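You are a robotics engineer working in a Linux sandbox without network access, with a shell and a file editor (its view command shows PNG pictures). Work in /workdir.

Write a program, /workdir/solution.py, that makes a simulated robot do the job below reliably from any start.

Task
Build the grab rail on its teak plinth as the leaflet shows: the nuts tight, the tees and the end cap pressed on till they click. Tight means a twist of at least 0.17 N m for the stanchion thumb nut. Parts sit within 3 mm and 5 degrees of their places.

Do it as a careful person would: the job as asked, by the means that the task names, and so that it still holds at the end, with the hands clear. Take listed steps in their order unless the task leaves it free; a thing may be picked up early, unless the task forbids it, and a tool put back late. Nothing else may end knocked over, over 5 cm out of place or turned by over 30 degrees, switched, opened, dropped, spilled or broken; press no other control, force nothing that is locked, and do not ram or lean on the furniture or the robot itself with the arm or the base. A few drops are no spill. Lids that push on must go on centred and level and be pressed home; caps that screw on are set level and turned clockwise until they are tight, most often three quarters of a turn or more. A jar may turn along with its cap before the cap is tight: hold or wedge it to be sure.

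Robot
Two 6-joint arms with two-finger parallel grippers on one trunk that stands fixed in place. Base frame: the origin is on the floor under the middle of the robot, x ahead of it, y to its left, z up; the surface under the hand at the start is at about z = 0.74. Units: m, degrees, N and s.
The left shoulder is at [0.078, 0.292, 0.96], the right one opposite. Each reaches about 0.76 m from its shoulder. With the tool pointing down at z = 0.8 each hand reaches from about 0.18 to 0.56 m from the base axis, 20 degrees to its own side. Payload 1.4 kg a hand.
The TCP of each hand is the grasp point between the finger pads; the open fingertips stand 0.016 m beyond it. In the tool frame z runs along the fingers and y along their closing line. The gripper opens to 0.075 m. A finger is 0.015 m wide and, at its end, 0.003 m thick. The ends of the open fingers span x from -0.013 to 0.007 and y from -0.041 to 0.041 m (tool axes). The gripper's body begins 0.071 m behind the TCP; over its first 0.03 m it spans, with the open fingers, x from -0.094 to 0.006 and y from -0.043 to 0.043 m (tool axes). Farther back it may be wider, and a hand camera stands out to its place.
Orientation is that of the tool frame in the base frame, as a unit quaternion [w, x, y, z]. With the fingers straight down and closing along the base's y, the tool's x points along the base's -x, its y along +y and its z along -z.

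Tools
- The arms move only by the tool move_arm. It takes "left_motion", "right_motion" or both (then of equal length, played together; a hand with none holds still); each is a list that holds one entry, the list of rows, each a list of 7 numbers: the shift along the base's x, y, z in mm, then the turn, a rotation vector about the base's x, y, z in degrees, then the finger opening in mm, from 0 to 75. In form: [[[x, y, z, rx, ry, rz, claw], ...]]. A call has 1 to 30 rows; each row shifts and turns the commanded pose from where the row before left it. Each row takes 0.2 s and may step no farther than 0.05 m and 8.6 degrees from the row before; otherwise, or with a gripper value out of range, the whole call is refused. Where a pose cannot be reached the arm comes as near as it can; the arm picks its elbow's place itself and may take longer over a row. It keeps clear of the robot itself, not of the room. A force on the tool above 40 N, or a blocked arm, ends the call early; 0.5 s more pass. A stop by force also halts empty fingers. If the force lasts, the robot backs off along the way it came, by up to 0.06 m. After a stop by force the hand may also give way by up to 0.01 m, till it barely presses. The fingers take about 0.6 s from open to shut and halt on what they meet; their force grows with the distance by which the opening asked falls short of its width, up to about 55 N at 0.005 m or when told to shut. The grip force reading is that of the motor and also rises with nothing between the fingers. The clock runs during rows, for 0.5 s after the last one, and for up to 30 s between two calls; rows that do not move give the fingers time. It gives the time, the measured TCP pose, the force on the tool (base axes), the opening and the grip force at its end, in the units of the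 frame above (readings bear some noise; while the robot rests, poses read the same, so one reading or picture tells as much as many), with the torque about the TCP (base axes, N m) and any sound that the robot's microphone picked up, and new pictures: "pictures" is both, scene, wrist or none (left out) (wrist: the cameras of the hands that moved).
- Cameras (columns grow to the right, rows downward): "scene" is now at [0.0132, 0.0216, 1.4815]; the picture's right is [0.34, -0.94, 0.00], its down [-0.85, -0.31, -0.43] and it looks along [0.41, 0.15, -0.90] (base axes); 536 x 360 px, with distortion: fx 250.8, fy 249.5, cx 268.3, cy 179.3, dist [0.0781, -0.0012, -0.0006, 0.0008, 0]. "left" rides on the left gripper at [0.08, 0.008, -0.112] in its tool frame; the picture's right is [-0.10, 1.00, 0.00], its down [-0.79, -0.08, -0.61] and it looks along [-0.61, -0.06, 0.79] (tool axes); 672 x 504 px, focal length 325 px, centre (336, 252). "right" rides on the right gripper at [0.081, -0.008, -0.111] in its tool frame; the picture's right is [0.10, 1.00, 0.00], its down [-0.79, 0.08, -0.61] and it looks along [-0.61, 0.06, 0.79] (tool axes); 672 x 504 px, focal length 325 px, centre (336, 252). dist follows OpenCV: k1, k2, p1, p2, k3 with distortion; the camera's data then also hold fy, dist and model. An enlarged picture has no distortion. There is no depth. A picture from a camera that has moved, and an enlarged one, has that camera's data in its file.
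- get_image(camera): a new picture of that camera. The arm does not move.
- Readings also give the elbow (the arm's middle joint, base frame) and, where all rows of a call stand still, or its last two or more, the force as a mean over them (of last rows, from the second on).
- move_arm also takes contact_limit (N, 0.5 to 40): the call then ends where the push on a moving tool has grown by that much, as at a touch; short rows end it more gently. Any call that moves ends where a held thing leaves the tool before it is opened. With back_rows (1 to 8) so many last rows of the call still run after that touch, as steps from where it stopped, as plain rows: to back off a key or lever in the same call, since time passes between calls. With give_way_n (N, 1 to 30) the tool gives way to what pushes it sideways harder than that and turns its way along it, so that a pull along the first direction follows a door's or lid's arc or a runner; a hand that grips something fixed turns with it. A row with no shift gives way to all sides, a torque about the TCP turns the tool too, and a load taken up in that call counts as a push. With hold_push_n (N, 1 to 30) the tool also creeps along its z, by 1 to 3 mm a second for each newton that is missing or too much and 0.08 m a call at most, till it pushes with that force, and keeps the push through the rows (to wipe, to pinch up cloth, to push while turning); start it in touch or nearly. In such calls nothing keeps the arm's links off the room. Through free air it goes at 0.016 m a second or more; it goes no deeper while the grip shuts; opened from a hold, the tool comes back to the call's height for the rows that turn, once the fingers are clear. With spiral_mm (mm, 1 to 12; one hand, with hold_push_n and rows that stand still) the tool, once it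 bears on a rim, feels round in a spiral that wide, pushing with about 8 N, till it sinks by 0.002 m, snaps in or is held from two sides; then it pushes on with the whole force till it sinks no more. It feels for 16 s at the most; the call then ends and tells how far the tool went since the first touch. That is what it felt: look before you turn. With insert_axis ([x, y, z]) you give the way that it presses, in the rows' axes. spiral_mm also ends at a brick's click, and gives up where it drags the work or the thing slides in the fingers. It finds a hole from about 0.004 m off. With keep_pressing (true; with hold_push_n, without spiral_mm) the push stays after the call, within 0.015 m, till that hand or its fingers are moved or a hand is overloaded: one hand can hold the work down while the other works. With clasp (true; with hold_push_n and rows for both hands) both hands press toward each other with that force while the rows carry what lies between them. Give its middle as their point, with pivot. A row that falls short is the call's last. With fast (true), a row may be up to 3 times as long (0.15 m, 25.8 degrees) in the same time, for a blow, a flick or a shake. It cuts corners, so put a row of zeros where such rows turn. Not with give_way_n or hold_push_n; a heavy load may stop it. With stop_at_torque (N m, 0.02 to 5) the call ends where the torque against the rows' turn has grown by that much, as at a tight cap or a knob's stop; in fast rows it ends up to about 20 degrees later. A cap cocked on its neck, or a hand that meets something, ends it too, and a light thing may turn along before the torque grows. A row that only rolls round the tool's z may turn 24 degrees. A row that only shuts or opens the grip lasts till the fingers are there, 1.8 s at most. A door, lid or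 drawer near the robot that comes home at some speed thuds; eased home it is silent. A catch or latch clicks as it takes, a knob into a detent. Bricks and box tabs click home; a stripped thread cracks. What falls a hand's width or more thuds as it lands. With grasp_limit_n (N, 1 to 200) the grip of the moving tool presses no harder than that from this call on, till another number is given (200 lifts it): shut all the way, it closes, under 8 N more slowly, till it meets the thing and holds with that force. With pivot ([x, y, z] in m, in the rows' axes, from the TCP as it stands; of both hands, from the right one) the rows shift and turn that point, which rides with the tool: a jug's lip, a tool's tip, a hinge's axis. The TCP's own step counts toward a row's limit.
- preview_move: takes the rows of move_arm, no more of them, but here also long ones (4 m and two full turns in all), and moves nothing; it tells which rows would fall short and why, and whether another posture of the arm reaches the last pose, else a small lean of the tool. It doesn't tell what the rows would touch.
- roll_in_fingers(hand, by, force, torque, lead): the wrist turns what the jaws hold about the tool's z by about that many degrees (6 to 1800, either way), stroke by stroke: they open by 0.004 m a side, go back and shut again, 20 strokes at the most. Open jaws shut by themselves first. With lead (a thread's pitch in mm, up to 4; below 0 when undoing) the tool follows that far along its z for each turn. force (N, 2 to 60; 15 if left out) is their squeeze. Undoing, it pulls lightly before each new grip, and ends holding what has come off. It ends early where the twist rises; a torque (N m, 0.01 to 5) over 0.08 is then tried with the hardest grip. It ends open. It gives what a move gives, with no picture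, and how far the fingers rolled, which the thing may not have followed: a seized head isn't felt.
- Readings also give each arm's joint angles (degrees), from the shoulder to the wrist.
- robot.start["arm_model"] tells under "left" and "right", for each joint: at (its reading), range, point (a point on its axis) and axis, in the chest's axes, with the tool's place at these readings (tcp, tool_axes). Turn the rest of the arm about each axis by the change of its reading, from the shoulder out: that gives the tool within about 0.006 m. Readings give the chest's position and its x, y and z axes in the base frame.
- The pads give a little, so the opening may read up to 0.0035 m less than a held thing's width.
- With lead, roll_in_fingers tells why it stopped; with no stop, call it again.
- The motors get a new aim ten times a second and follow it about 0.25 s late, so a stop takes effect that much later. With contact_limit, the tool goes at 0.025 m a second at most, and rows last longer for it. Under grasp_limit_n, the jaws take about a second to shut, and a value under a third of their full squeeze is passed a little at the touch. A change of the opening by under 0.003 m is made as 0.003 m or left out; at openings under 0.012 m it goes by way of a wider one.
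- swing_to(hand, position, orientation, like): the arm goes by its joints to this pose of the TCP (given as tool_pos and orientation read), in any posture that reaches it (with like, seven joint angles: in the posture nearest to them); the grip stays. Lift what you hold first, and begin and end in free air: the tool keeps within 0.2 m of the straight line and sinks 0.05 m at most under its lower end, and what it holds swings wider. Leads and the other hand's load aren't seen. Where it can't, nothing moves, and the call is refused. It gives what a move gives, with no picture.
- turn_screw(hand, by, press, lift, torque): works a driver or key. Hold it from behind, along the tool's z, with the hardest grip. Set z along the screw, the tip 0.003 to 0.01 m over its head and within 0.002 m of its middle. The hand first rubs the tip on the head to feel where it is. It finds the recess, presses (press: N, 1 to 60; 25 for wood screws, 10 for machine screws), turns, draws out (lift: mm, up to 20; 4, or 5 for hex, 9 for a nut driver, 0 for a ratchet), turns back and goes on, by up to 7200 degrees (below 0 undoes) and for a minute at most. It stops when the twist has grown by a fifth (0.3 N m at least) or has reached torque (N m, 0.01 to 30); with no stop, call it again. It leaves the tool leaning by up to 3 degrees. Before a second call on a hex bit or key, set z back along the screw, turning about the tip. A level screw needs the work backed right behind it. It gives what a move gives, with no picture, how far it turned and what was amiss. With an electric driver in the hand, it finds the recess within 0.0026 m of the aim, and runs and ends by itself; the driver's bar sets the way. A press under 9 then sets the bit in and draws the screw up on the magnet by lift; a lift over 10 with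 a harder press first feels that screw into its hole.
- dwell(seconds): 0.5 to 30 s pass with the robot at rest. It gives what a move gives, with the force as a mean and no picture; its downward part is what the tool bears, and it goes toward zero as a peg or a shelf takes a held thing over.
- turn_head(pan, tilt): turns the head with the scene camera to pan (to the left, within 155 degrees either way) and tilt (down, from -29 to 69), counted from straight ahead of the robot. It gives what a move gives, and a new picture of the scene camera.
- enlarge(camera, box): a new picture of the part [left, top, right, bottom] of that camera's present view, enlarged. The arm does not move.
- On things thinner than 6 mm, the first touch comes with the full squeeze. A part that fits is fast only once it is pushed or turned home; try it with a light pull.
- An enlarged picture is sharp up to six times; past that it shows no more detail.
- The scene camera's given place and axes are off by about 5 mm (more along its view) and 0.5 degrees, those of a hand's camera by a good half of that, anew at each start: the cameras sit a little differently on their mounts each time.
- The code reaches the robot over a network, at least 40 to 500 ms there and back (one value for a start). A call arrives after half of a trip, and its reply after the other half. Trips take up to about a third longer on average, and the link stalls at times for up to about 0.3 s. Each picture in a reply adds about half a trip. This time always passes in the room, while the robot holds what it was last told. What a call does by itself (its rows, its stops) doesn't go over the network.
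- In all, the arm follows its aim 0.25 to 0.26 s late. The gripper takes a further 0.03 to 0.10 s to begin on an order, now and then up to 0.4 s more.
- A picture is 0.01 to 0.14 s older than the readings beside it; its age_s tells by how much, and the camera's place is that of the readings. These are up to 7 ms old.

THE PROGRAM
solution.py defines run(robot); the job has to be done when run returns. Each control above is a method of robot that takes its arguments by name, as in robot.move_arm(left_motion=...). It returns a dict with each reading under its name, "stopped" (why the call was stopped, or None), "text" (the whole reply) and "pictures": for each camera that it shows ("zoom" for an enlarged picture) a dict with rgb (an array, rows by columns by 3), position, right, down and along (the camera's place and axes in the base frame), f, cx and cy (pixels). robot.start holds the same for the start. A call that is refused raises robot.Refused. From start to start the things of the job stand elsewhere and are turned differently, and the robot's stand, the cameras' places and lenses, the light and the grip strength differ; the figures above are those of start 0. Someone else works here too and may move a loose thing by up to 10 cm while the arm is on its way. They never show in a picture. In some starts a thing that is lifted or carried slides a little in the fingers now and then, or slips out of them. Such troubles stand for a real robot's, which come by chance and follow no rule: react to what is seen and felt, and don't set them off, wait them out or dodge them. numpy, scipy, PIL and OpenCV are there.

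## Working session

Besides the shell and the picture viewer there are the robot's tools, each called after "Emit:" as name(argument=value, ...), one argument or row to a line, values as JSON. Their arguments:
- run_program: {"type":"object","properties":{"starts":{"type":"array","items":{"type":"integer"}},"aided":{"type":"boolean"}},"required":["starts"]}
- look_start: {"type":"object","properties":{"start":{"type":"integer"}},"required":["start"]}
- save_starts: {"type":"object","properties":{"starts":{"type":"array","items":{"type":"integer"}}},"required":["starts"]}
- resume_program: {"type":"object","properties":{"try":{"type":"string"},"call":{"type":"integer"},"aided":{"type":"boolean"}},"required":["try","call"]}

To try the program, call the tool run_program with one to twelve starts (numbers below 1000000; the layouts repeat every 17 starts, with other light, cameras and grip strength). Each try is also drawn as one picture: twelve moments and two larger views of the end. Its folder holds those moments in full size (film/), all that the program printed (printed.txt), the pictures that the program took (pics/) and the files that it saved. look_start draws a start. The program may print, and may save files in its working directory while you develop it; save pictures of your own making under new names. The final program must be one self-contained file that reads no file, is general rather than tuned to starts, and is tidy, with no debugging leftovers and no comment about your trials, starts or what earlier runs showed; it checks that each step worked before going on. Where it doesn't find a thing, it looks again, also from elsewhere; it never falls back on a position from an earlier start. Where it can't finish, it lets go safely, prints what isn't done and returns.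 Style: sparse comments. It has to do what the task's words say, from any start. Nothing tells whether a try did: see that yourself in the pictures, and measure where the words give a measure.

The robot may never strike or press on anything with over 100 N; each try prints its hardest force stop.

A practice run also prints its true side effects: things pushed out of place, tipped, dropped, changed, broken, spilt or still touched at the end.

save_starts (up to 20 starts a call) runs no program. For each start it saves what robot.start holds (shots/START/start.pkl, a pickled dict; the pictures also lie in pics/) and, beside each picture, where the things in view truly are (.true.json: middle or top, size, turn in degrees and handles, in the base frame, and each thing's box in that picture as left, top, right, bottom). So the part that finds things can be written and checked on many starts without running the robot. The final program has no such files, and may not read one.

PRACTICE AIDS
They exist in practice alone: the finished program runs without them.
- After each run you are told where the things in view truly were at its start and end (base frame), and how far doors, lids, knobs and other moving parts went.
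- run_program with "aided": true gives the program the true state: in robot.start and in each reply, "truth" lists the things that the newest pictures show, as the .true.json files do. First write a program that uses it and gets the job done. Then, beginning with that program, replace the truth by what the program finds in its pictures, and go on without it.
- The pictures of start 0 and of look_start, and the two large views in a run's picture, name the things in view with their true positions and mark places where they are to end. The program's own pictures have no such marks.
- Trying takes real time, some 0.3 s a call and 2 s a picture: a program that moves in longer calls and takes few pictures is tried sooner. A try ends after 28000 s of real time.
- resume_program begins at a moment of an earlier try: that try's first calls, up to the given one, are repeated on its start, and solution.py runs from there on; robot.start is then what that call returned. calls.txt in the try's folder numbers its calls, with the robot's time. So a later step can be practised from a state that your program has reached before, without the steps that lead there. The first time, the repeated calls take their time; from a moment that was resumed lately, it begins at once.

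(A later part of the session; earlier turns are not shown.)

```bash
cd /workdir; ls; wc -l src/*.py; cat solution.py
```

```text
bak
dev
mont.py
pics
runs
shots
solution.py
src
start0
    85 src/a_math.py
   117 src/b_shapes.py
   206 src/c_vision.py
   234 src/d_arm.py
   193 src/e_world.py
   180 src/f_sight.py
   214 src/f_survey.py
   268 src/g_hands.py
   207 src/h_work.py
   171 src/j_job.py
   171 src/k_rail.py
  2046 total
import glob,traceback
for _f in sorted(glob.glob('/workdir/src/*.py'))+['/workdir/dev/harness.py']: exec(compile(open(_f).read(),_f,'exec'))
def run(robot):
    h=boot(robot,'036_start%s/ck_tees.pkl')
    h.start_tube(); h.left.busy=True; checkpoint(h,'started')
    h.attempt(h.hold_grip); checkpoint(h,'grip')
    h.push_tube(); checkpoint(h,'tube')
    h.set_cap(); checkpoint(h,'cap')
    h.leave_tube(); h.left.busy=False
    for a in h.arms: h.park(a)
    h.robot.turn_head(pan=0,tilt=58)
```

```bash
cd /workdir; cat src/k_rail.py; cat src/j_job.py
```

```text
# The tube's place is given by the y (mm) of its head's shoulder on the plinth.
TUBE_LENGTH, TUBE_HOME = 262, 120
TUBE_AT_TEE, TUBE_THROUGH = 120 + TUBE_LENGTH, -100 + TUBE_LENGTH


def on_rail(y):
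    return shift(0, y * MM, RAIL_HEIGHT * MM)


class Job(Stanchions):
    def tube_place(self):
        self.world.settle()
        return (inv(self.world.plinth.pose) @ self.world.all('tube')[0].pose)[1, 3] / MM

    def tube_tool(self, y):
        """The pose of the left tool that holds the tube in line with the tees, at that place."""
        roll = (inv(self.world.plinth.pose) @ self.left.tool() @ self.left.load.grip)[:3, 0]
        return self.tool_for(self.left, on_rail(y) @ turn(EY, math.degrees(math.atan2(-roll[2], roll[0]))))

    def start_tube(self):
        """Puts the tube's tip into the left tee, while the right hand watches from the side."""
        world, eye = self.world, self.right
        arm, seat = self.bring('tube', turns(on_rail(TUBE_AT_TEE), EY, range(-40, 41, 10)), EY, 18, 35, [self.left])
        if not self.sight.held(arm, self.look(arm)):
            raise Missing('the tube is not in the fingers as it should be')
        eye.claw = 75
        obstacles = world.obstacles(eye) + world.arm_shapes(arm, arm.solve(self.tool_for(arm, seat, (0, -25, 0))), arm.width)
        views = [(swing / 30 + (30 - pitch) / 12 + (120 - y) / 50 + 15 * distance, apply(world.plinth.pose @ on_rail(y), (0, 0, 0)),
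                  turn(EZ, heading(world.plinth.pose[:3, 0]) + swing) @ pointing(EY, pitch), 0.13, distance)
                 for swing, pitch, y, distance in itertools.product((0, 15, 30, 45), (30, 20, 10), (120, 90, 60), (0.2, 0.23, 0.26))]
        if not self.take_view(eye, views, obstacles):
            raise Failed('no place from which to watch the tube')
        self.measure(arm, eye=eye)
        for _ in range(5):
            self.line_up(arm, seat, EY, 5, box((0,), (-TUBE_LENGTH, 40 - TUBE_LENGTH), (0,)), eye)
            if self.shove(TUBE_AT_TEE - 8) and self.shove(TUBE_AT_TEE - 16):
                self.sight.calibrator.loosen(2, 1)
                self.measure(arm, False, eye)
                if self.shove(TUBE_AT_TEE - 24):
                    return
            self.glide(arm, self.tube_tool(TUBE_AT_TEE + 15), 5)
        raise Failed('the tube does not go into the left tee')

    def shove(self, y):
        """Pushes the tube on to that place; tells whether it followed."""
        self.advance(self.left, self.tube_tool(y))
        note('shove', '%.0f %.1f' % (y, self.tube_place()), gap(self.tube_tool(y), self.left.tool()) / UNITS, self.left.force, self.right.force)
        return self.tube_place() < y + 4.5

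    def hold_grip(self):
        """Holds the leather grip between the tees."""
        arm, seat = self.bring('grip', turns(on_rail(0), EY, range(-40, 41, 10)) + turns(on_rail(0) @ turn(EZ, 180), EY, range(-40, 41, 10)),
                               EZ, 55, 50, [self.right])
        ends = box((0,), (-76, 76), (0,))
        self.measure(arm)
        self.line_up(arm, seat, EZ, 37, ends, within=1.5 * MM)
        self.advance(arm, self.tool_for(arm, seat, (0, 0, 6)))
        self.measure(arm)
        for attempt in range(4):
            self.run_up(arm, self.tool_for(arm, seat), -EZ, True)
            self.measure(arm)
            error = apply(inv(self.world.plinth.pose) @ arm.load.pose, ends) - apply(seat, ends)
            note('grip', error.ravel() / MM, arm.force)
            if np.abs(error).max() < (1 + attempt / 3) * MM:
                return
        if np.abs(error).max() > 3 * MM:
            raise Failed('the grip does not go between the tees')

    def stroke_end(self, tool, width, start):
        """How far the tube can be pushed from a place by a tool that has that pose in the tube's frame."""
        arm, world, tube = self.left, self.world, self.world.all('tube')
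        places = np.r_[np.arange(start, TUBE_HOME, -8), TUBE_HOME]
        q = arm.solve(np.array([world.plinth.pose @ on_rail(y) @ tool for y in places]))
        good = arm.room(q) > 3
        for rows, alone in ((places > TUBE_THROUGH - 10, False), (places <= TUBE_THROUGH - 10, True)):
            if (rows & good).any():
                good[rows & good] = world.clearance(arm, q[rows & good], width, world.obstacles(arm, tube, alone), most=8 * MM) > 2.5 * MM
        return places[max(0, np.argmin(np.r_[good, False]) - 1)]

    def retake_tube(self):
        """Pinches the tube, which lies in the tees, where it can be pushed farthest; by its head if that gets it home."""
        arm, world, tube = self.left, self.world, self.world.all('tube')[0]
        place, obstacles, options = self.tube_place(), world.obstacles(arm, [tube]), []
        for (y, width), side, pitch, roll in itertools.product(((10, 29), (13, 29), (-22, 22), (-45, 22), (-70, 22)), SIDES,
                                                               range(-45, 46, 15), range(-30, 31, 15)):
            tool = shift(y=y * MM) @ turn(EY, roll) @ turn(EZ, side * 90) @ pointing(EY, pitch) @ shift(MM, 0, -8 * MM)
            options.append(Grasp(tool, width, abs(pitch) / 30 + abs(roll) / 20 + (10 - y) / 5 * (y < 10) + (y > 10)))
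        best, farthest = None, place - 15 if place > TUBE_HOME + 15 else math.inf
        for grasp in sorted(options, key=lambda grasp: grasp.cost):
            T = world.plinth.pose @ on_rail(place) @ grasp.tool
            q = arm.solve(np.array([T, drawn_back(T, 45 * MM)]))
            if arm.room(q).min() > 4 and world.clearance(arm, q, grasp.opening, obstacles, most=8 * MM).min() > 3 * MM:
                end = self.stroke_end(grasp.tool, grasp.width, place)
                if end < farthest - 10 or end == TUBE_HOME:
                    best, farthest = grasp, end
                if end == TUBE_HOME:
                    break
        if not best:
            raise Failed('no way to push the tube on')
        note('retake', best.tool[:3, 3] / MM, best.tool[:3, 2], best.tool[:3, 0], farthest)
        arm.claw = best.opening
        self.travel(arm, arm.solve(drawn_back(world.plinth.pose @ on_rail(place) @ best.tool, 45 * MM)))
        view = self.look(arm)
        self.sight.plinth(arm, view)
        if not self.sight.in_tees(view, tube):
            raise Missing('the tube is not where it was')
        T = tube.pose @ best.tool
        self.run_up(arm, drawn_back(T, 25 * MM), T[:3, 2])
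        self.run_up(arm, drawn_back(T, 25 * MM), T[:3, 2], again=True)
        self.advance(arm, T)
        self.set_claw(arm, 0)
        if abs(arm.width + 1 - best.width) > 4:
            raise Missing('the fingers did not close on the tube')
        arm.load, tube.grip, tube.seat = tube, inv(arm.tool()) @ tube.pose, None
        tube.grip[1, 3] = inv(best.tool)[1, 3]
        arm.lag = np.zeros(6)
        return farthest

    def leave_tube(self):
        tube, seat = self.left.load, on_rail(self.tube_place())
        self.release(self.left)
        tube.seat = seat
        self.withdraw(self.left)

    def feed(self, goal):
        """Pushes the tube on in short steps; where it meets a rim, the grip is waggled to lead its tip in."""
        snags = 0
        while self.tube_place() > goal + 4.5:
            if self.shove(max(goal, self.tube_place() - 11)):
                continue
            snags += 1
            if snags > 4:
                raise Failed('the tube does not go through')
            self.glide(self.left, self.tube_tool(self.tube_place() - 1))
            self.wiggle(self.right if self.right.load else self.left, (self.right if self.right.load else self.left).tool(), EY, 4 * MM)

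    def push_tube(self):
        """Pushes the tube through the grip and the right tee, till its head is home."""
        left, right, tube = self.left, self.right, self.world.all('tube')[0]
        while True:
            if left.load:
                tool = inv(self.world.plinth.pose @ on_rail(self.tube_place())) @ self.tube_tool(self.tube_place())
                end = self.stroke_end(tool, left.width, self.tube_place())
            else:
                end = self.retake_tube()
            self.feed(max(end, TUBE_THROUGH))
            if right.load and end <= TUBE_THROUGH:
                self.sight.calibrator.loosen(2, 1)
                self.leave(right, on_rail(0))
                self.park(right)
            self.feed(end)
            if end == TUBE_HOME:
                return
            self.leave_tube()

    def set_cap(self):
        """Presses the cap on while the left hand backs the tube's head."""
        left, way = self.left, self.world.plinth.pose[:3, 1]
        seats = turns(on_rail(CAP_HOME) @ turn(EX, 90), EZ, range(0, 360, 10))
        arm, seat = self.bring('cap', seats, -EY, CAP_DEPTH + 20, 62, [self.right])
        checkpoint(self, 'capover')
        self.enter(arm, seat, -EY, CAP_DEPTH, 6, np.zeros((1, 3)))
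        self.advance(arm, self.tool_for(arm, seat, (0, -4, 0)), 2.5)
        if not self.press({arm: self.tool_for(arm, seat, (0, -2, 0)), left: self.tube_tool(TUBE_HOME)}, {arm: 36 * way, left: -38 * way}):
            raise Failed('the cap does not click')
        self.leave(arm, seat)


CAP_HOME, CAP_DEPTH = -121, 21


# ---------------------------------------------------------------- the steps of the leaflet

STUDS = box((50, -50), (0,), (0,))
NUT_START = 41.0


def turns(seat, axis, angles):
    return [seat @ turn(axis, angle) for angle in angles]


class Stanchions(Work):
    def at_seat(self, name, seat):
        for thing in self.world.all(name):
            if thing.seat is not None and norm((thing.seat - seat)[:2, 3]) < 10 * MM:
                return thing

    def make_room(self):
        """Slides the plinth away from the robot if the hands could not turn the near nuts."""
        world = self.world
        T = world.plinth.pose
        if apply(T, box((-50,), (-100, 100), (0,)))[:, 0].min() > 0.238:
            return
        rest = world.all('rest')[0]
        farthest = apply(rest.pose, REST.points)[:, 0].min() - PLINTH.high[0] + 40 * MM
        goal = pose((min(0.308, farthest), T[1, 3], TABLE))
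        self.drag([goal, shift(-10 * MM) @ goal])
        self.survey()

    def drag(self, goals):
        """Takes the plinth by its far studs and slides it through these poses."""
        world, grips = self.world, {}
        for arm, side in zip(self.arms, SIDES):
            obstacles = world.obstacles(arm, [world.plinth])
            options = []
            for yaw, pitch in itertools.product(range(-30, 46, 15), (-10, 0, 10)):
                grip = shift(50 * MM, side * 100 * MM, 36 * MM) @ turn(EZ, -side * yaw) @ pointing(EY, pitch) @ shift(0, 0, -8 * MM)
                q = arm.solve(np.array([shift(z=z) @ T @ grip for T in (world.plinth.pose, *goals) for z in (0, 40 * MM)]))
                if arm.room(q).min() > 3:
                    room = world.clearance(arm, q[:2], 30, obstacles, most=15 * MM).min() / MM
                    options.append((room + min(arm.room(q).min(), 12) - abs(pitch) / 4 - abs(yaw) / 10, grip))
            if not options:
                raise Failed('the plinth is out of reach')
            grips[arm] = max(options, key=lambda option: option[0])[1]
            arm.claw = 30
            self.travel(arm, arm.solve(shift(z=40 * MM) @ world.plinth.pose @ grips[arm]))
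            self.measure(arm)
            self.run_up(arm, shift(z=22 * MM) @ world.plinth.pose @ grips[arm], -EZ)
            self.advance(arm, world.plinth.pose @ grips[arm])
        for arm in self.arms:
            self.set_claw(arm, 0)
        note('studs', [arm.width for arm in self.arms])
        if min(arm.width for arm in self.arms) < 2:
            raise Missing('the fingers missed a stud')
        for goal in goals:
            lag = np.zeros((2, 3))
            for _ in range(3):
                paths = self.lines({arm: shift(*more) @ goal @ grips[arm] for arm, more in zip(self.arms, lag)}, 4)
                self.play({arm: arm.lead(path) for arm, path in paths.items()})
                studs = np.array([arm.tool()[:3, 3] - (goal @ grips[arm])[:3, 3] for arm in self.arms]) * (1, 1, 0)
                note('drag', studs.ravel() / MM, [arm.force for arm in self.arms])
                if np.abs(studs[:, 0]).max() < 2.5 * MM:
                    break
                lag = np.clip(lag - studs * (1, 0, 0), -20 * MM, 20 * MM)
        self.play({arm: arm.q[None] for arm in self.arms})
        world.plinth.pose = goals[-1]
        self.sight.calibrator.forget_place(goals[-1], 8, 3)
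        for arm in self.arms:
            self.set_claw(arm, 30)
            self.rise(arm, 45 * MM)
            self.measure(arm)

    def lay(self, name, side):
        """Puts a pad or a stanchion over a pair of studs."""
        height = PLINTH_TOP if name == 'pad' else PAD_TOP
        drop = STUD_TOP - height
        arm, seat = self.bring(name, turns(shift(0, side * 100 * MM, height * MM), EZ, (0, 180)), EZ, drop + 20, 21)
        self.enter(arm, seat, EZ, drop, 6, STUDS)
        self.advance(arm, self.tool_for(arm, seat, (0, 0, -2)), 3)
        self.leave(arm, seat)

    def set_nut(self, stud):
        drop = STUD_TOP - NUT_START
        arm, seat = self.bring('nut', turns(shift(*stud[:2], NUT_START * MM), EZ, range(0, 360, 20)), EZ, drop + 20, 26)
        self.enter(arm, seat, EZ, drop, 5, np.zeros((1, 3)))
        self.leave(arm, seat, (0, 3))

    def set_tee(self, side):
        drop = POST_TOP + 35 - RAIL_HEIGHT
        arm, seat = self.bring('tee', turns(shift(0, side * 100 * MM, RAIL_HEIGHT * MM), EZ, (0, 180)), EZ, drop + 20, 12)
        self.enter(arm, seat, EZ, drop, 6, box((0,), (-20, 20), (-35,)))
        self.advance(arm, self.tool_for(arm, seat, (0, 0, 4)), 2.5)
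        if not self.press({arm: self.tool_for(arm, seat, (0, 0, 2))}, {arm: -38 * EZ}):
            raise Failed('a tee does not click')
        self.leave(arm, seat, (0, 6))

    def nut_tool(self, nut, yaw, pitch):
        """The tool pose that pinches a nut on its stud, with the fingertips clear of the plate."""
        T = shift(*nut.seat[:3, 3]) @ shift(z=9 * MM) @ turn(EZ, yaw) @ pointing(EY, pitch) @ shift(MM, 0, -10 * MM)
        T[2, 3] += nut.seat[2, 3] + (6 - pitch / 10) * MM - apply(T, FINGERTIPS)[:, 2].min()
        return self.world.plinth.pose @ T

    def stroke_window(self, nut):
        """The arm, its pitch and the first and last heading of the longest handy stroke."""
        yaws, options = np.arange(-180, 181, 3), []
        seat, nut.seat = nut.seat, shift(*nut.seat[:2, 3], PLATE_TOP * MM)
        for arm, pitch in itertools.product(self.arms, (-10, 0, 10, 20, 30)):
            q = arm.solve(np.array([self.nut_tool(nut, yaw, pitch) for yaw in yaws]))
            good = arm.room(q) > 3.5
            if good.any():
                obstacles = self.world.obstacles(arm, [nut], alone=True)
                good[good] = self.world.clearance(arm, q[good], 31, obstacles, most=8 * MM) > 2 * MM
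            for first, last in np.flatnonzero(np.diff(np.r_[0, good, 0])).reshape(-1, 2) - (0, 1):
                while last - first > 46:
                    first, last = (first + 1, last) if abs(q[first, 5]) > abs(q[last, 5]) else (first, last - 1)
                span = yaws[last] - yaws[first]
                stretch = max(0, 30 - arm.room(q[first:last + 1] * (1, 1, 1, 1, 1, 0)).min()) / 100
                options.append((span * (1 - abs(pitch) / 80 - stretch), span, arm, pitch, yaws[last], yaws[first]))
        nut.seat = seat
        options = [option for option in options if option[1] > 24]
        if not options:
            raise Failed('no room to turn a nut')
        return max(options, key=lambda option: option[0])[2:]

    def screw(self, stud):
        """Runs a nut down its stud, stroke by stroke, till its twist rises."""
        nut = self.at_seat('nut', shift(*stud))
        arm, pitch, first, last = self.stroke_window(nut)
        note('window', arm.name, pitch, first, last)
        self.park(self.other(arm))
        arm.claw = 36
        self.travel(arm, arm.solve(shift(z=25 * MM) @ self.nut_tool(nut, first, pitch)))
        self.measure(arm)
        self.run_up(arm, shift(z=14 * MM) @ self.nut_tool(nut, first, pitch), -EZ)
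        self.advance(arm, self.nut_tool(nut, first, pitch))
        trim, stops, turned_by = np.zeros(3), 0, (NUT_START - nut.seat[2, 3] / MM) * 360
        for stroke in itertools.count():
            yaws = np.linspace(first, last, math.ceil((first - last) / (13 if turned_by < 1900 else 7)) + 1)
            path = arm.solve(np.array([shift(*trim) @ self.nut_tool(nut, yaw, pitch) for yaw in yaws]))
            try:
                self.play({arm: np.c_[np.vstack([arm.aim, arm.lead(path[1:])]), [0] * len(yaws)]}, fast=True,
                          grasp_limit_n=40 if turned_by < 2700 else 200, stop_at_torque=0.3)
                stops = 0
            except Stopped as stop:
                if 'torque' not in str(stop):
                    raise
                stops += 1
            if abs(arm.width - 24) > 4:
                raise Missing('the fingers did not close on the nut')
            yaw = heading((inv(self.world.plinth.pose) @ arm.tool())[:3, 1]) - 90
            turned_by += wrap(first - yaw - 90) + 90
            nut.seat = shift(*stud[:2], max(PLATE_TOP, NUT_START - turned_by / 360) * MM)
            note('stroke', stroke, '%.0f' % turned_by, 'tq %.2f' % arm.torque[2], 'w %.1f' % arm.width, stops, nut_truth(nut))
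            if stops:
                self.set_claw(arm, 32)
                self.regain_step(arm)
                path = np.vstack([path[yaws > first - wrap(first - yaw - 90) - 91], arm.middle()])
            if stops >= (1 if turned_by > 1700 else 3) or turned_by > 3600:
                break
            self.play({arm: np.c_[np.vstack([arm.aim, arm.lead(path[-2::-1])]), [32] * len(path)]}, fast=True)
            trim += 0.4 * gap(arm.tool(), self.nut_tool(nut, first, pitch))[:3]
            if stroke % 6 == 5:
                self.sight.plinth(arm, self.look(arm))
        self.set_claw(arm, 36)
        self.withdraw(arm)
        T = self.sight.seated(self.measure(arm), nut, [(0, 0, z) for z in (0, 3, 6)])
        note('nut seat', T is not None and T[:3, 3] / MM)
        if not stops or T is None or T[2, 3] > (PLATE_TOP + 3.5) * MM:
            nut.seat = shift(*stud[:2], NUT_START * MM)
            raise Failed('a nut is not tight')
```

```bash
cd /workdir; cat src/g_hands.py; cat src/h_work.py
```

```text
# ---------------------------------------------------------------- moving things

PARK = np.array([0, -55, 138, 8, 90, 0]) * DEG


class Move:
    """An arm and a grasp that take a thing to a place."""

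    def __init__(self, arm, grasp, place):
        self.arm, self.grasp, self.place = arm, grasp, place


def drawn_back(T, distance):
    return T @ shift(z=-distance)


class Hands(Body):
    def __init__(self, robot):
        super().__init__(robot)
        self.world = World(self.arms)
        self.sight = Sight(self, self.world)

    def other(self, arm):
        return self.right if arm is self.left else self.left

    def wake(self):
        """Folds both arms out of the scene camera's view; a hand that stands out to the side is lifted in over the stair rail."""
        for arm in self.arms:
            high = np.array([0, -35, 80, 0, 90, 0]) * DEG
            over = [arm.q + np.array([0, -18, 0, -25, 0, 0]) * DEG, np.r_[arm.q[0], high[1:]], high] if arm.q[0] < -10 * DEG else []
            self.follow(arm, over + [PARK])
            self.regain_step(arm)

    def travel(self, arm, q):
        if not arm.in_step:
            self.regain_step(arm)
        self.follow(arm, self.world.route(arm, q), rest=1)

    def park(self, arm, fold=0):
        q = PARK + np.array([0, 0, 0, fold, 0, 0]) * DEG
        if np.abs(arm.q - q).max() > 3 * DEG and not arm.busy:
            self.travel(arm, q)

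    def lines(self, goals, length):
        """Joint paths on which the tools go straight, by at most that many mm a row."""
        moves = {arm: gap(arm.tool(), T) for arm, T in goals.items()}
        count = max(math.ceil(max(norm(d[:3]) / (length * MM), norm(d[3:]) / (5 * DEG), 1)) for d in moves.values())
        paths = {arm: arm.solve(np.array([moved(arm.tool(), d * k / count) for k in range(1, count + 1)])) for arm, d in moves.items()}
        for arm, path in paths.items():
            if arm.room(path).min() < 0.5:
                raise Failed(f'the {arm.name} arm cannot reach')
        return paths

    def glide(self, arm, T, length=15):
        self.play({arm: arm.lead(self.lines({arm: T}, length)[arm])})

    def run_up(self, arm, T, way, again=False):
        """Comes to a pose along a way, with each joint on the side of its play on which going on will keep it.

        Done again, it makes up for the lag that the joints have shown so far."""
        q, behind = arm.solve(np.array([T, shift(*(-8 * MM * way)) @ T]))
        if arm.room(np.array([q, behind])).min() < 0.5:
            raise Failed(f'the {arm.name} arm cannot reach')
        if not again:
            arm.sides, arm.lag, arm.run_ups = np.where(np.abs(q - behind) > 0.02 * DEG, np.sign(q - behind), 1), np.zeros(6), 0
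        run = arm.sides * np.maximum(np.abs(q - behind), 0.6 * DEG)
        aim, back = arm.aims(q, arm.sides) + arm.lag, arm.aims(q - run, -arm.sides) + arm.lag
        first = np.linspace(arm.aim, back, 2 + int(norm(gap(arm.tool(), T)[:3]) / (12 * MM)))[1:]
        self.play({arm: np.vstack([first, back, aim - np.outer([0.9, 0.65, 0.4, 0.2, 0.07, 0], run)])})
        arm.motion, arm.run_ups = arm.sides.copy(), arm.run_ups + 1
        arm.lag = arm.lag + (q - arm.middle()) / (arm.run_ups + 0.4)
        lag_log(arm, 0)
        note('   run', arm.run_ups, gap(T, arm.tool())[:3] / MM, np.round((q - arm.middle()) * arm.sides / DEG * 100))

    def advance(self, arm, T, length=4):
        """Goes on after a run-up."""
        path, start = self.lines({arm: T}, length)[arm], arm.middle()
        path = np.vstack([path[:-1], (np.vstack([start, path])[-2] + 2 * path[-1]) / 3, path[-1]])
        aims = arm.aims(path, np.sign(path[-1] - start)) + arm.lag
        self.play({arm: np.where(np.abs(path[-1] - start) > 0.3 * DEG, aims, arm.aim + path - start)})

    def strain(self, arm, T, force):
        """The aims at which the arm's soft joints press with a force, and without a twist, where the tool stands at T."""
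        q = arm.solve(T)
        give = arm.jacobian(q, T[:3, 3])[:3].T @ force / STIFFNESS
        return arm.aims(q, np.clip(give / DEAD_BAND, -1, 1)) + give

    def set_claw(self, arm, opening, squeeze=200):
        arm.claw = opening
        self.play({arm: arm.aim[None]}, grasp_limit_n=squeeze)

    def rise(self, arm, height, along=EZ):
        """Lifts the hand, tipping it where the wrist has no more room."""
        q = arm.solve(shift(*(height * along)) @ arm.tool())
        if arm.room(q) > 1:
            self.glide(arm, shift(*(height * along)) @ arm.tool(), 12)
        elif not np.isnan(q).any():
            self.follow(arm, [np.clip(q, arm.limits[0] + 2 * DEG, arm.limits[1] - 2 * DEG)], length=12)
        else:
            self.follow(arm, [arm.middle() - np.array([0, height / 0.6, 0, 0, 0, 0])], length=12)

    def take_view(self, arm, views, obstacles):
        """Goes to the cheapest of the views (cost, target, tool orientation, height in the picture, distance) that it can."""
        for _, target, R, height, distance in sorted(views, key=lambda view: view[0]):
            sight = arm.mount[:3, :3] @ np.array([0, -height, 1]) / math.hypot(height, 1)
            T = shift(*(target - R[:3, :3] @ (arm.mount[:3, 3] + distance * sight))) @ R
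            q = arm.solve(T)
            if T[2, 3] > TABLE + 0.11 and arm.room(q) > 7 and self.world.clearance(arm, q, arm.claw, obstacles)[0] > 22 * MM:
                self.travel(arm, q)
                return True
        return False

    def calibrate(self, arm):
        """Looks at the plinth from several sides to learn where the arm truly is."""
        world, side = self.world, 1 if arm is self.left else -1
        self.park(self.other(arm))
        for swing, pitch, lean in ((0, 5, 0), (60, 5, 0), (25, 30, -20), (-60, 5, 0), (-10, 15, 25)):
            target = apply(world.plinth.pose, (0, side * 30 * MM, PLINTH_TOP * MM))
            bearing = heading(target - arm.points[0])
            views = [(2 * (1 - ease) + abs(tip) / 20 + abs(distance - 0.25) * 10, target,
                      turn(EZ, bearing + side * swing * ease) @ turn(EX, side * lean * ease) @ pointing(EY, pitch + tip), 0.38, distance)
                     for ease, tip, distance in itertools.product((1, 0.7, 0.4, 0), (0, -12, 12, -24, 24), (0.25, 0.22, 0.28))]
            if self.take_view(arm, views, world.obstacles(arm)):
                self.sight.plinth(arm, self.look(arm), 35 * MM)
        if self.sight.calibrator.views[arm] < 3:
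            raise Failed(f'the {arm.name} hand does not find the plinth')

    def moves(self, thing, start, places, arms, lift=30 * MM * EZ, lean=70, margins=(5.5, 3.5, 2), accept=None):
        """The best move of a thing from a pose to one of the places (pose, cost), where the tool may lean so far; or None."""
        found = grasps(thing.kind, start)
        if not found or not places:
            return None
        tools, costs = np.array([grasp.tool for grasp in found]), np.array([grasp.cost for grasp in found])
        ends = np.array([T for T, _ in places])[:, None] @ tools
        upright = ends[..., 2, 2] < -math.cos(lean * DEG)
        up, options, poses = shift(z=4 * MM), [], {}
        for arm in (arm for arm in arms if not arm.busy):
            taking = arm.solve(np.stack([up @ start @ tools, drawn_back(start @ tools, 45 * MM), shift(z=22 * MM) @ start @ tools], -3))
            usable = np.flatnonzero((arm.room(taking).min(-1) > 2) & upright.any(0))
            if len(usable):
                T = ends[:, usable]
                giving = arm.solve(np.stack([up @ T, drawn_back(T, 30 * MM), shift(*lift) @ T], -3))
                room = arm.room(giving).min(-1) * upright[:, usable]
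                cost = (costs[usable] + np.array([c for _, c in places])[:, None] + (10 / np.maximum(room, 1)) ** 1.5
                        + (8 / arm.room(taking[usable]).min(-1)) ** 1.5 + (giving[..., 0, 5] / 3) ** 2 + (taking[usable, 0, 5] / 3) ** 2)
                options += [(cost[p, g], arm, usable[g], p, taking[usable[g]], giving[p, g]) for p, g in zip(*np.nonzero(room > 4))]
                poses[arm] = self.world.obstacles(arm, [thing], alone=not self.other(arm).busy)
        options.sort(key=lambda option: option[0])
        known, accepted = {}, {}

        def clearance(arm, q, opening):
            key = arm, np.round(q[0] / (0.7 * DEG)).tobytes()
            if key not in known:
                known[key] = self.world.clearance(arm, q, opening, poses[arm], most=8 * MM).min()
            return known[key]

        for margin in margins:
            for _, arm, g, p, taking, giving in options:
                grasp = found[g]
                if clearance(arm, taking, grasp.opening) < margin * MM:
                    continue
                if clearance(arm, giving, grasp.width + 8) < min(margin, 4) * MM:
                    continue
                if accept and p not in accepted:
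                    accepted[p] = accept(places[p][0])
                if accepted.get(p, True):
                    return Move(arm, grasp, places[p][0])
        return None

    def approach(self, arm, thing, grasp):
        """Brings the open hand over a thing and measures it; False if it is not where it was thought to be."""
        self.park(self.other(arm))
        obstacles = self.world.obstacles(arm)
        T = thing.pose @ grasp.tool
        arm.claw = max(grasp.opening, 50)
        over = apply(thing.pose, thing.shape.points)[:, 2].max() - apply(T, FINGERTIPS)[:, 2].min()
        views = [arm.solve(drawn_back(T, over + distance * MM)) for distance in (65, 50, 35, 25)]
        views = [q for q in views if arm.room(q) > 2]
        if not views:
            raise Failed(f'no place from which to look at the {thing.name}')
        self.travel(arm, views[int(np.argmax(self.world.clearance(arm, views, arm.claw, obstacles, most=20 * MM)))])
        before = thing.pose
        if not self.sight.loose(self.look(arm), thing, 22 * MM, 180 if thing.name == 'tee' else 20):
            raise Missing(f'the {thing.name} is not where it was')
        change = gap(before @ grasp.tool, thing.pose @ grasp.tool)
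        return norm(change[:3]) < 6 * MM and norm(change[3:]) < 6 * DEG

    def pick(self, arm, thing, grasp):
        """Pinches a thing that the hand has approached, and lifts it a little."""
        arm.claw = grasp.opening
        T = thing.pose @ grasp.tool
        over = apply(thing.pose, thing.shape.points)[:, 2].max() - apply(T, FINGERTIPS)[:, 2].min() + 7 * MM
        over /= -T[2, 2]
        self.run_up(arm, drawn_back(T, over), T[:3, 2])
        for _ in range(3):
            if not self.sight.loose(self.look(arm), thing, 6 * MM, 5):
                raise Missing(f'the {thing.name} is not where it was')
            T = thing.pose @ grasp.tool
            miss = norm(gap(arm.tool(), drawn_back(T, over))[:3])
            if miss > 2 * MM:
                self.run_up(arm, drawn_back(T, over), T[:3, 2], again=True)
            if miss < 5 * MM:
                break
        self.advance(arm, T, 5)
        note('pick', thing.name, gap(T, arm.tool())[:3] / MM, arm.force, arm.q / DEG)
        if norm(gap(arm.tool(), T)[:3]) > 2.5 * MM:
            self.run_up(arm, T, T[:3, 2], again=True)
            note('pick again', gap(T, arm.tool())[:3] / MM, arm.force)
        if norm(gap(arm.tool(), T)[:3]) > 4 * MM:
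            raise Failed(f'the fingers do not get round the {thing.name}')
        self.set_claw(arm, 0, thing.kind.squeeze)
        if abs(arm.width + 1 - grasp.width) > 4:
            raise Missing(f'the fingers did not close on the {thing.name}')
        grip = inv(arm.tool()) @ thing.pose
        pinch = inv(grasp.tool)
        grip[1, 3] = pinch[1, 3]
        arm.load, thing.grip, thing.seat, thing.share = thing, grip, None, 0.8
        self.rise(arm, 22 * MM)
        if not self.holds(arm) or not self.sight.held(arm, self.look(arm)):
            raise Missing(f'the {thing.name} is not in the fingers as it should be')

    def holds(self, arm):
        return arm.load is not None and arm.width > arm.load.kind.pinches[0][2] - 6

    def release(self, arm, extra=9):
        thing, tool = arm.load, arm.tool()
        thing.pose, arm.load = tool @ thing.grip, None
        self.set_claw(arm, min(75, arm.width + extra + 1))

    def measure(self, arm, load=True, eye=None):
        """Sees the plinth, and the thing in the hand, in one picture of that hand or of the eye."""
        eye = eye or arm
        view = self.look(eye)
        if not (self.sight.plinth(eye, view) or self.sight.plinth(eye, view, 25 * MM)):
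            raise Missing('the plinth is not where it was')
        see = self.sight.held if eye is arm else self.sight.watched
        if arm.load and not (self.holds(arm) and (not load or see(arm, view))):
            raise Missing(f'the {arm.load.name} is not in the fingers as it should be')
        return view

    def tool_for(self, arm, seat, offset=(0, 0, 0)):
        """The tool pose that puts its load at a seat on the plinth, shifted by an offset in mm."""
        return self.world.plinth.pose @ shift(*np.multiply(offset, MM)) @ seat @ inv(arm.load.grip)

    def line_up(self, arm, seat, way, distance, points, eye=None, within=1.0 * MM):
        """Brings the held thing to a distance (mm) from its seat, back along a way, with its points in line with their places."""
        for attempt in range(4):
            self.run_up(arm, self.tool_for(arm, seat, way * distance), -self.world.plinth.pose[:3, :3] @ way, attempt > 0)
            self.measure(arm, eye=eye)
            error = apply(inv(self.world.plinth.pose) @ arm.load.pose, points) - apply(seat, points)
            note('line_up', attempt, error.ravel() / MM, gap(inv(self.world.plinth.pose) @ arm.load.pose, seat)[3:] / DEG)
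            if np.linalg.norm(error - np.outer(error @ way, way), axis=1).max() < within * (1 + attempt / 3):
                break

    def height_over(self, arm, seat, way=EZ):
        self.world.settle()
        return ((inv(self.world.plinth.pose) @ arm.load.pose)[:3, 3] - seat[:3, 3]) @ way / MM

    def wiggle(self, arm, T, way, radius):
        """Moves the tool from side to side of a pose, in a spiral."""
        u = np.cross(way, EX if abs(way[0]) < 0.7 else EZ)
        s = np.linspace(0, 1, 26)
        ring = radius * np.sqrt(s) * np.exp(1j * 2 * math.pi * 3.2 * np.sqrt(s))
        offsets = [z.real * u + z.imag * np.cross(way, u) for z in (*ring, ring[-1] / 2, 0j)]
        aims = arm.lead(arm.solve(np.array([shift(*offset) @ T for offset in offsets])))
        self.play({arm: aims})


# ---------------------------------------------------------------- fetching and placing

class Work(Hands):
    def survey(self):
        """Looks over the table with both arms folded away; if things are missing, again with the hands held otherwise."""
        world = self.world
        for fold, pan in ((0, 0), (-45, 8)):
            for arm in self.arms:
                self.park(arm, fold)
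            found = Survey(*scene_tiles(self.robot, pan), world)
            note('survey', [(thing.name, *(thing.middle / MM).round().astype(int).tolist()) for thing in found.things if thing.seat is None], found.corner / MM)
            plinth, mounted = found.things[0], world.mounted()
            if not world.things or norm((plinth.middle - world.plinth.middle)[:2]) > 14 * MM:
                self.sight.calibrator.forget_place(plinth.pose, 6 if world.things else 3, 1)
            else:
                plinth = world.plinth
            world.things = ([plinth] + mounted + [arm.load for arm in self.arms if arm.load]
                            + [thing for thing in found.things[1:] if thing.seat is None])
            world.corner, world.clutter = found.corner, found.clutter
            if all(len(world.all(name)) == looks[0] for name, looks in LOOKS.items()):
                break

    def attempt(self, step, *what):
        """Does a step; after trouble, frees the hands, looks round and does it anew."""
        for tries in range(5, -1, -1):
            try:
                return step(*what)
            except (Failed, self.robot.Refused) as trouble:
                note('TROUBLE', step.__name__, trouble)
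                if not tries:
                    raise
            self.recover()

    def recover(self):
        free = [arm for arm in self.arms if not arm.busy]
        for arm in free:
            if not arm.in_step:
                self.regain_step(arm)
            if not self.holds(arm):
                arm.load = None
                self.set_claw(arm, min(75, max(arm.claw, arm.width + 10)))
            if arm.tool()[2, 3] < TABLE + 0.17:
                self.rise(arm, 35 * MM, EZ if arm.load else -arm.tool()[:3, 2])
        self.survey()
        for arm in free:
            if arm.load:
                self.put_away(arm)

    def spots(self, thing, toward):
        """Free places, on the table or the plinth, at which a thing may be put down: (pose, cost)."""
        world, reach = self.world, thing.shape.radius
        grid = [(x, y, TABLE) for x in np.arange(0.27, 0.6, 0.025) for y in world.corner[1] - np.arange(0.04, 0.8, 0.025)
                if min(x - world.corner[0], world.corner[1] - y) > reach + 15 * MM]
        points = np.vstack([grid, apply(world.plinth.pose, box((-20, 0, 20), (-20, 0, 20), (PLINTH_TOP,)))])
        free = np.full(len(points), np.inf)
        for shape, T, _ in world.obstacles(self.left, [thing], alone=True):
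            for height in (4 * MM, 20 * MM):
                distance = np.min([solid.distance(apply(inv(T), points + height * EZ)) for solid in shape.solids[:1 if shape is PLINTH else None]], 0)
                free = np.minimum(free, np.where((points[:, 2] > TABLE) & (shape is PLINTH), np.inf, distance))
        cost = (np.linalg.norm(points - thing.middle, axis=1) + np.linalg.norm(points - toward, axis=1)) / 0.2 + 0.04 / np.maximum(free - reach, MM)
        chosen = []
        for k in np.argsort(cost):
            if free[k] > reach + 12 * MM and all(norm(points[k] - points[i]) > 45 * MM for i in chosen):
                chosen.append(k)
        return [(points[k], cost[k]) for k in chosen[:16]]

    def put_down_places(self, thing, spots, rests):
        places = []
        for (point, cost), (rest, _) in itertools.product(spots, rests):
            middle = apply(rest, thing.shape.middle) * (1, 1, 0)
            places += [(shift(*point) @ turn(EZ, a) @ shift(*-middle) @ rest, cost) for a in range(0, 360, 60 if thing.kind.round else 20)]
        return places

    def plan(self, thing, final, toward):
        """The next move toward the one that final(pose) gives, and whether it is that one itself."""
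        move = final(thing.pose)
        if move:
            return move, True
        spots = self.spots(thing, toward)

        def relay(start, accept, rests):
            for first in range(0, len(spots), 4):
                move = self.moves(thing, start, self.put_down_places(thing, spots[first:first + 4], rests), self.arms, accept=accept)
                if move:
                    return move

        ready = thing.kind.rests[-1:]
        move = relay(thing.pose, final, ready) or relay(thing.pose, lambda T: relay(T, final, ready), [resting(thing.kind, thing.pose)])
        if not move:
            raise Failed(f'no way to take the {thing.name} to its place')
        return move, False

    def fetch(self, thing, final, toward):
        """Takes a thing into the hand as final(pose) asks; puts it down and takes it anew where one grasp will not do."""
        for _ in range(4):
            for _ in range(3):
                move, direct = self.plan(thing, final, toward)
                if self.approach(move.arm, thing, move.grasp):
                    break
            self.pick(move.arm, thing, move.grasp)
            if direct:
                return move
            self.put_down(move.arm, move.place)
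        raise Failed(f'the {thing.name} could not be taken up as it has to be')

    def put_down(self, arm, place):
        thing = arm.load
        self.travel(arm, arm.solve(shift(z=22 * MM) @ place @ inv(thing.grip)))
        if not (self.holds(arm) and self.sight.held(arm, self.look(arm))):
            raise Missing(f'the {thing.name} is not in the fingers as it should be')
        T = place @ inv(thing.grip)
        self.run_up(arm, shift(z=6 * MM) @ T, -EZ)
        self.advance(arm, shift(z=-2 * MM) @ T, 2)
        self.release(arm)
        thing.pose = pose((*thing.pose[:2, 3], place[2, 3]), place[:3, :3])
        self.withdraw(arm)

    def put_away(self, arm):
        """Lays down what a hand holds, in whatever way it may sit in the fingers."""
        thing = arm.load
        self.sight.held(arm, self.look(arm))
        obstacles = self.world.obstacles(arm)
        places = self.put_down_places(thing, self.spots(thing, thing.middle), thing.kind.rests)
        tools = np.array([T @ inv(thing.grip) for T, _ in places])
        q = arm.solve(np.stack([shift(z=4 * MM) @ tools, shift(z=25 * MM) @ tools], 1))
        for k in np.argsort([cost for _, cost in places] + 6 * tools[:, 2, 2] + 20 / np.maximum(arm.room(q).min(-1), 1)):
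            if arm.room(q[k]).min() > 3 and self.world.clearance(arm, q[k], arm.width + 10, obstacles).min() > 2 * MM:
                self.travel(arm, q[k, 1])
                try:
                    self.play({arm: arm.lead(self.lines({arm: shift(z=-6 * MM) @ tools[k]}, 3)[arm])}, contact_limit=6)
                except Stopped:
                    pass
                self.release(arm)
                self.regain_step(arm)
                self.withdraw(arm)
                return self.survey()
        raise Failed(f'no place to lay the {thing.name} down')

    def withdraw(self, arm, distance=40 * MM):
        self.rise(arm, distance, -arm.tool()[:3, 2])

    def bring(self, name, seats, way, distance, lean, arms=None):
        """Fetches the handiest loose thing of a sort and holds it some way (mm) off one of the seats; gives the arm and that seat."""
        world = self.world
        loose = [thing for thing in world.all(name) if thing.seat is None]
        if not loose:
            raise Missing(f'no {name} is to be seen')
        side = np.sign(seats[0][1, 3])
        thing = max(loose, key=lambda thing: side * thing.middle[1])

        def final(start):
            places = [(world.plinth.pose @ seat, 0) for seat in seats]
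            return self.moves(thing, start, places, arms or self.arms, world.plinth.pose[:3, :3] @ way * distance * MM, lean)

        move = self.fetch(thing, final, (world.plinth.pose @ seats[0])[:3, 3])
        seat = min(seats, key=lambda T: norm(gap(world.plinth.pose @ T, move.place)))
        self.travel(move.arm, move.arm.solve(self.tool_for(move.arm, seat, way * distance)))
        return move.arm, seat

    def enter(self, arm, seat, way, drop, depth, points):
        """Brings the held thing onto what it meets that far (mm) from its seat, and makes sure that it has gone on by depth."""
        self.measure(arm)
        for _ in range(5):
            self.line_up(arm, seat, way, drop + 4, points)
            self.advance(arm, self.tool_for(arm, seat, way * (drop - depth - 2)), 2.5)
            self.measure(arm, load=False)
            note('ENTRY', arm.load.name, drop, '%.1f' % self.height_over(arm, seat, way), arm.force)
            if self.height_over(arm, seat, way) < drop - 0.7 * depth:
                return
            self.wiggle(arm, self.tool_for(arm, seat, way * (drop - depth)), way, 4.5 * MM)
            self.sight.calibrator.loosen(2, 1)
            self.measure(arm, load=False)
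            note('WIGGLE', '%.1f' % self.height_over(arm, seat, way), arm.force)
            if self.height_over(arm, seat, way) < drop - 0.5 * depth:
                return
            self.rise(arm, 14 * MM, way)
            self.measure(arm)
        raise Failed(f'the {arm.load.name} does not go on')

    def press(self, poses, forces):
        """Pushes each hand, where it stands at its pose, with a growing share of its force (N) till something clicks."""
        self.heard, last = '', {arm: arm.aim for arm in poses}
        try:
            for share in np.linspace(0.25, 1, 7):
                self.play({arm: np.linspace(arm.aim, self.strain(arm, T, share * forces[arm]), 5)[[1, 2, 3, 4, 4]] for arm, T in poses.items()})
                note('press', '%.2f' % share, [(arm.force, gap(T, arm.tool()) / UNITS) for arm, T in poses.items()], self.heard)
                if 'snap' in self.heard or 'click' in self.heard:
                    return True
            return False
        finally:
            self.play({arm: np.linspace(arm.aim, last[arm], 8)[1:] for arm in poses})

    def leave(self, arm, seat, heights=(0,)):
        """Lets go of a thing at its seat, draws back and measures how it sits."""
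        thing = arm.load
        self.release(arm)
        thing.seat = seat
        self.sight.calibrator.loosen(2, 1)
        self.withdraw(arm)
        T = self.sight.seated(self.measure(arm), thing, [(0, 0, z) for z in heights])
        note('LEFT', thing.name, T is not None and gap(seat, T) / UNITS)
        if T is None:
            thing.seat = None
            raise Missing(f'the {thing.name} is not at its place')
        return gap(seat, T) / UNITS
```

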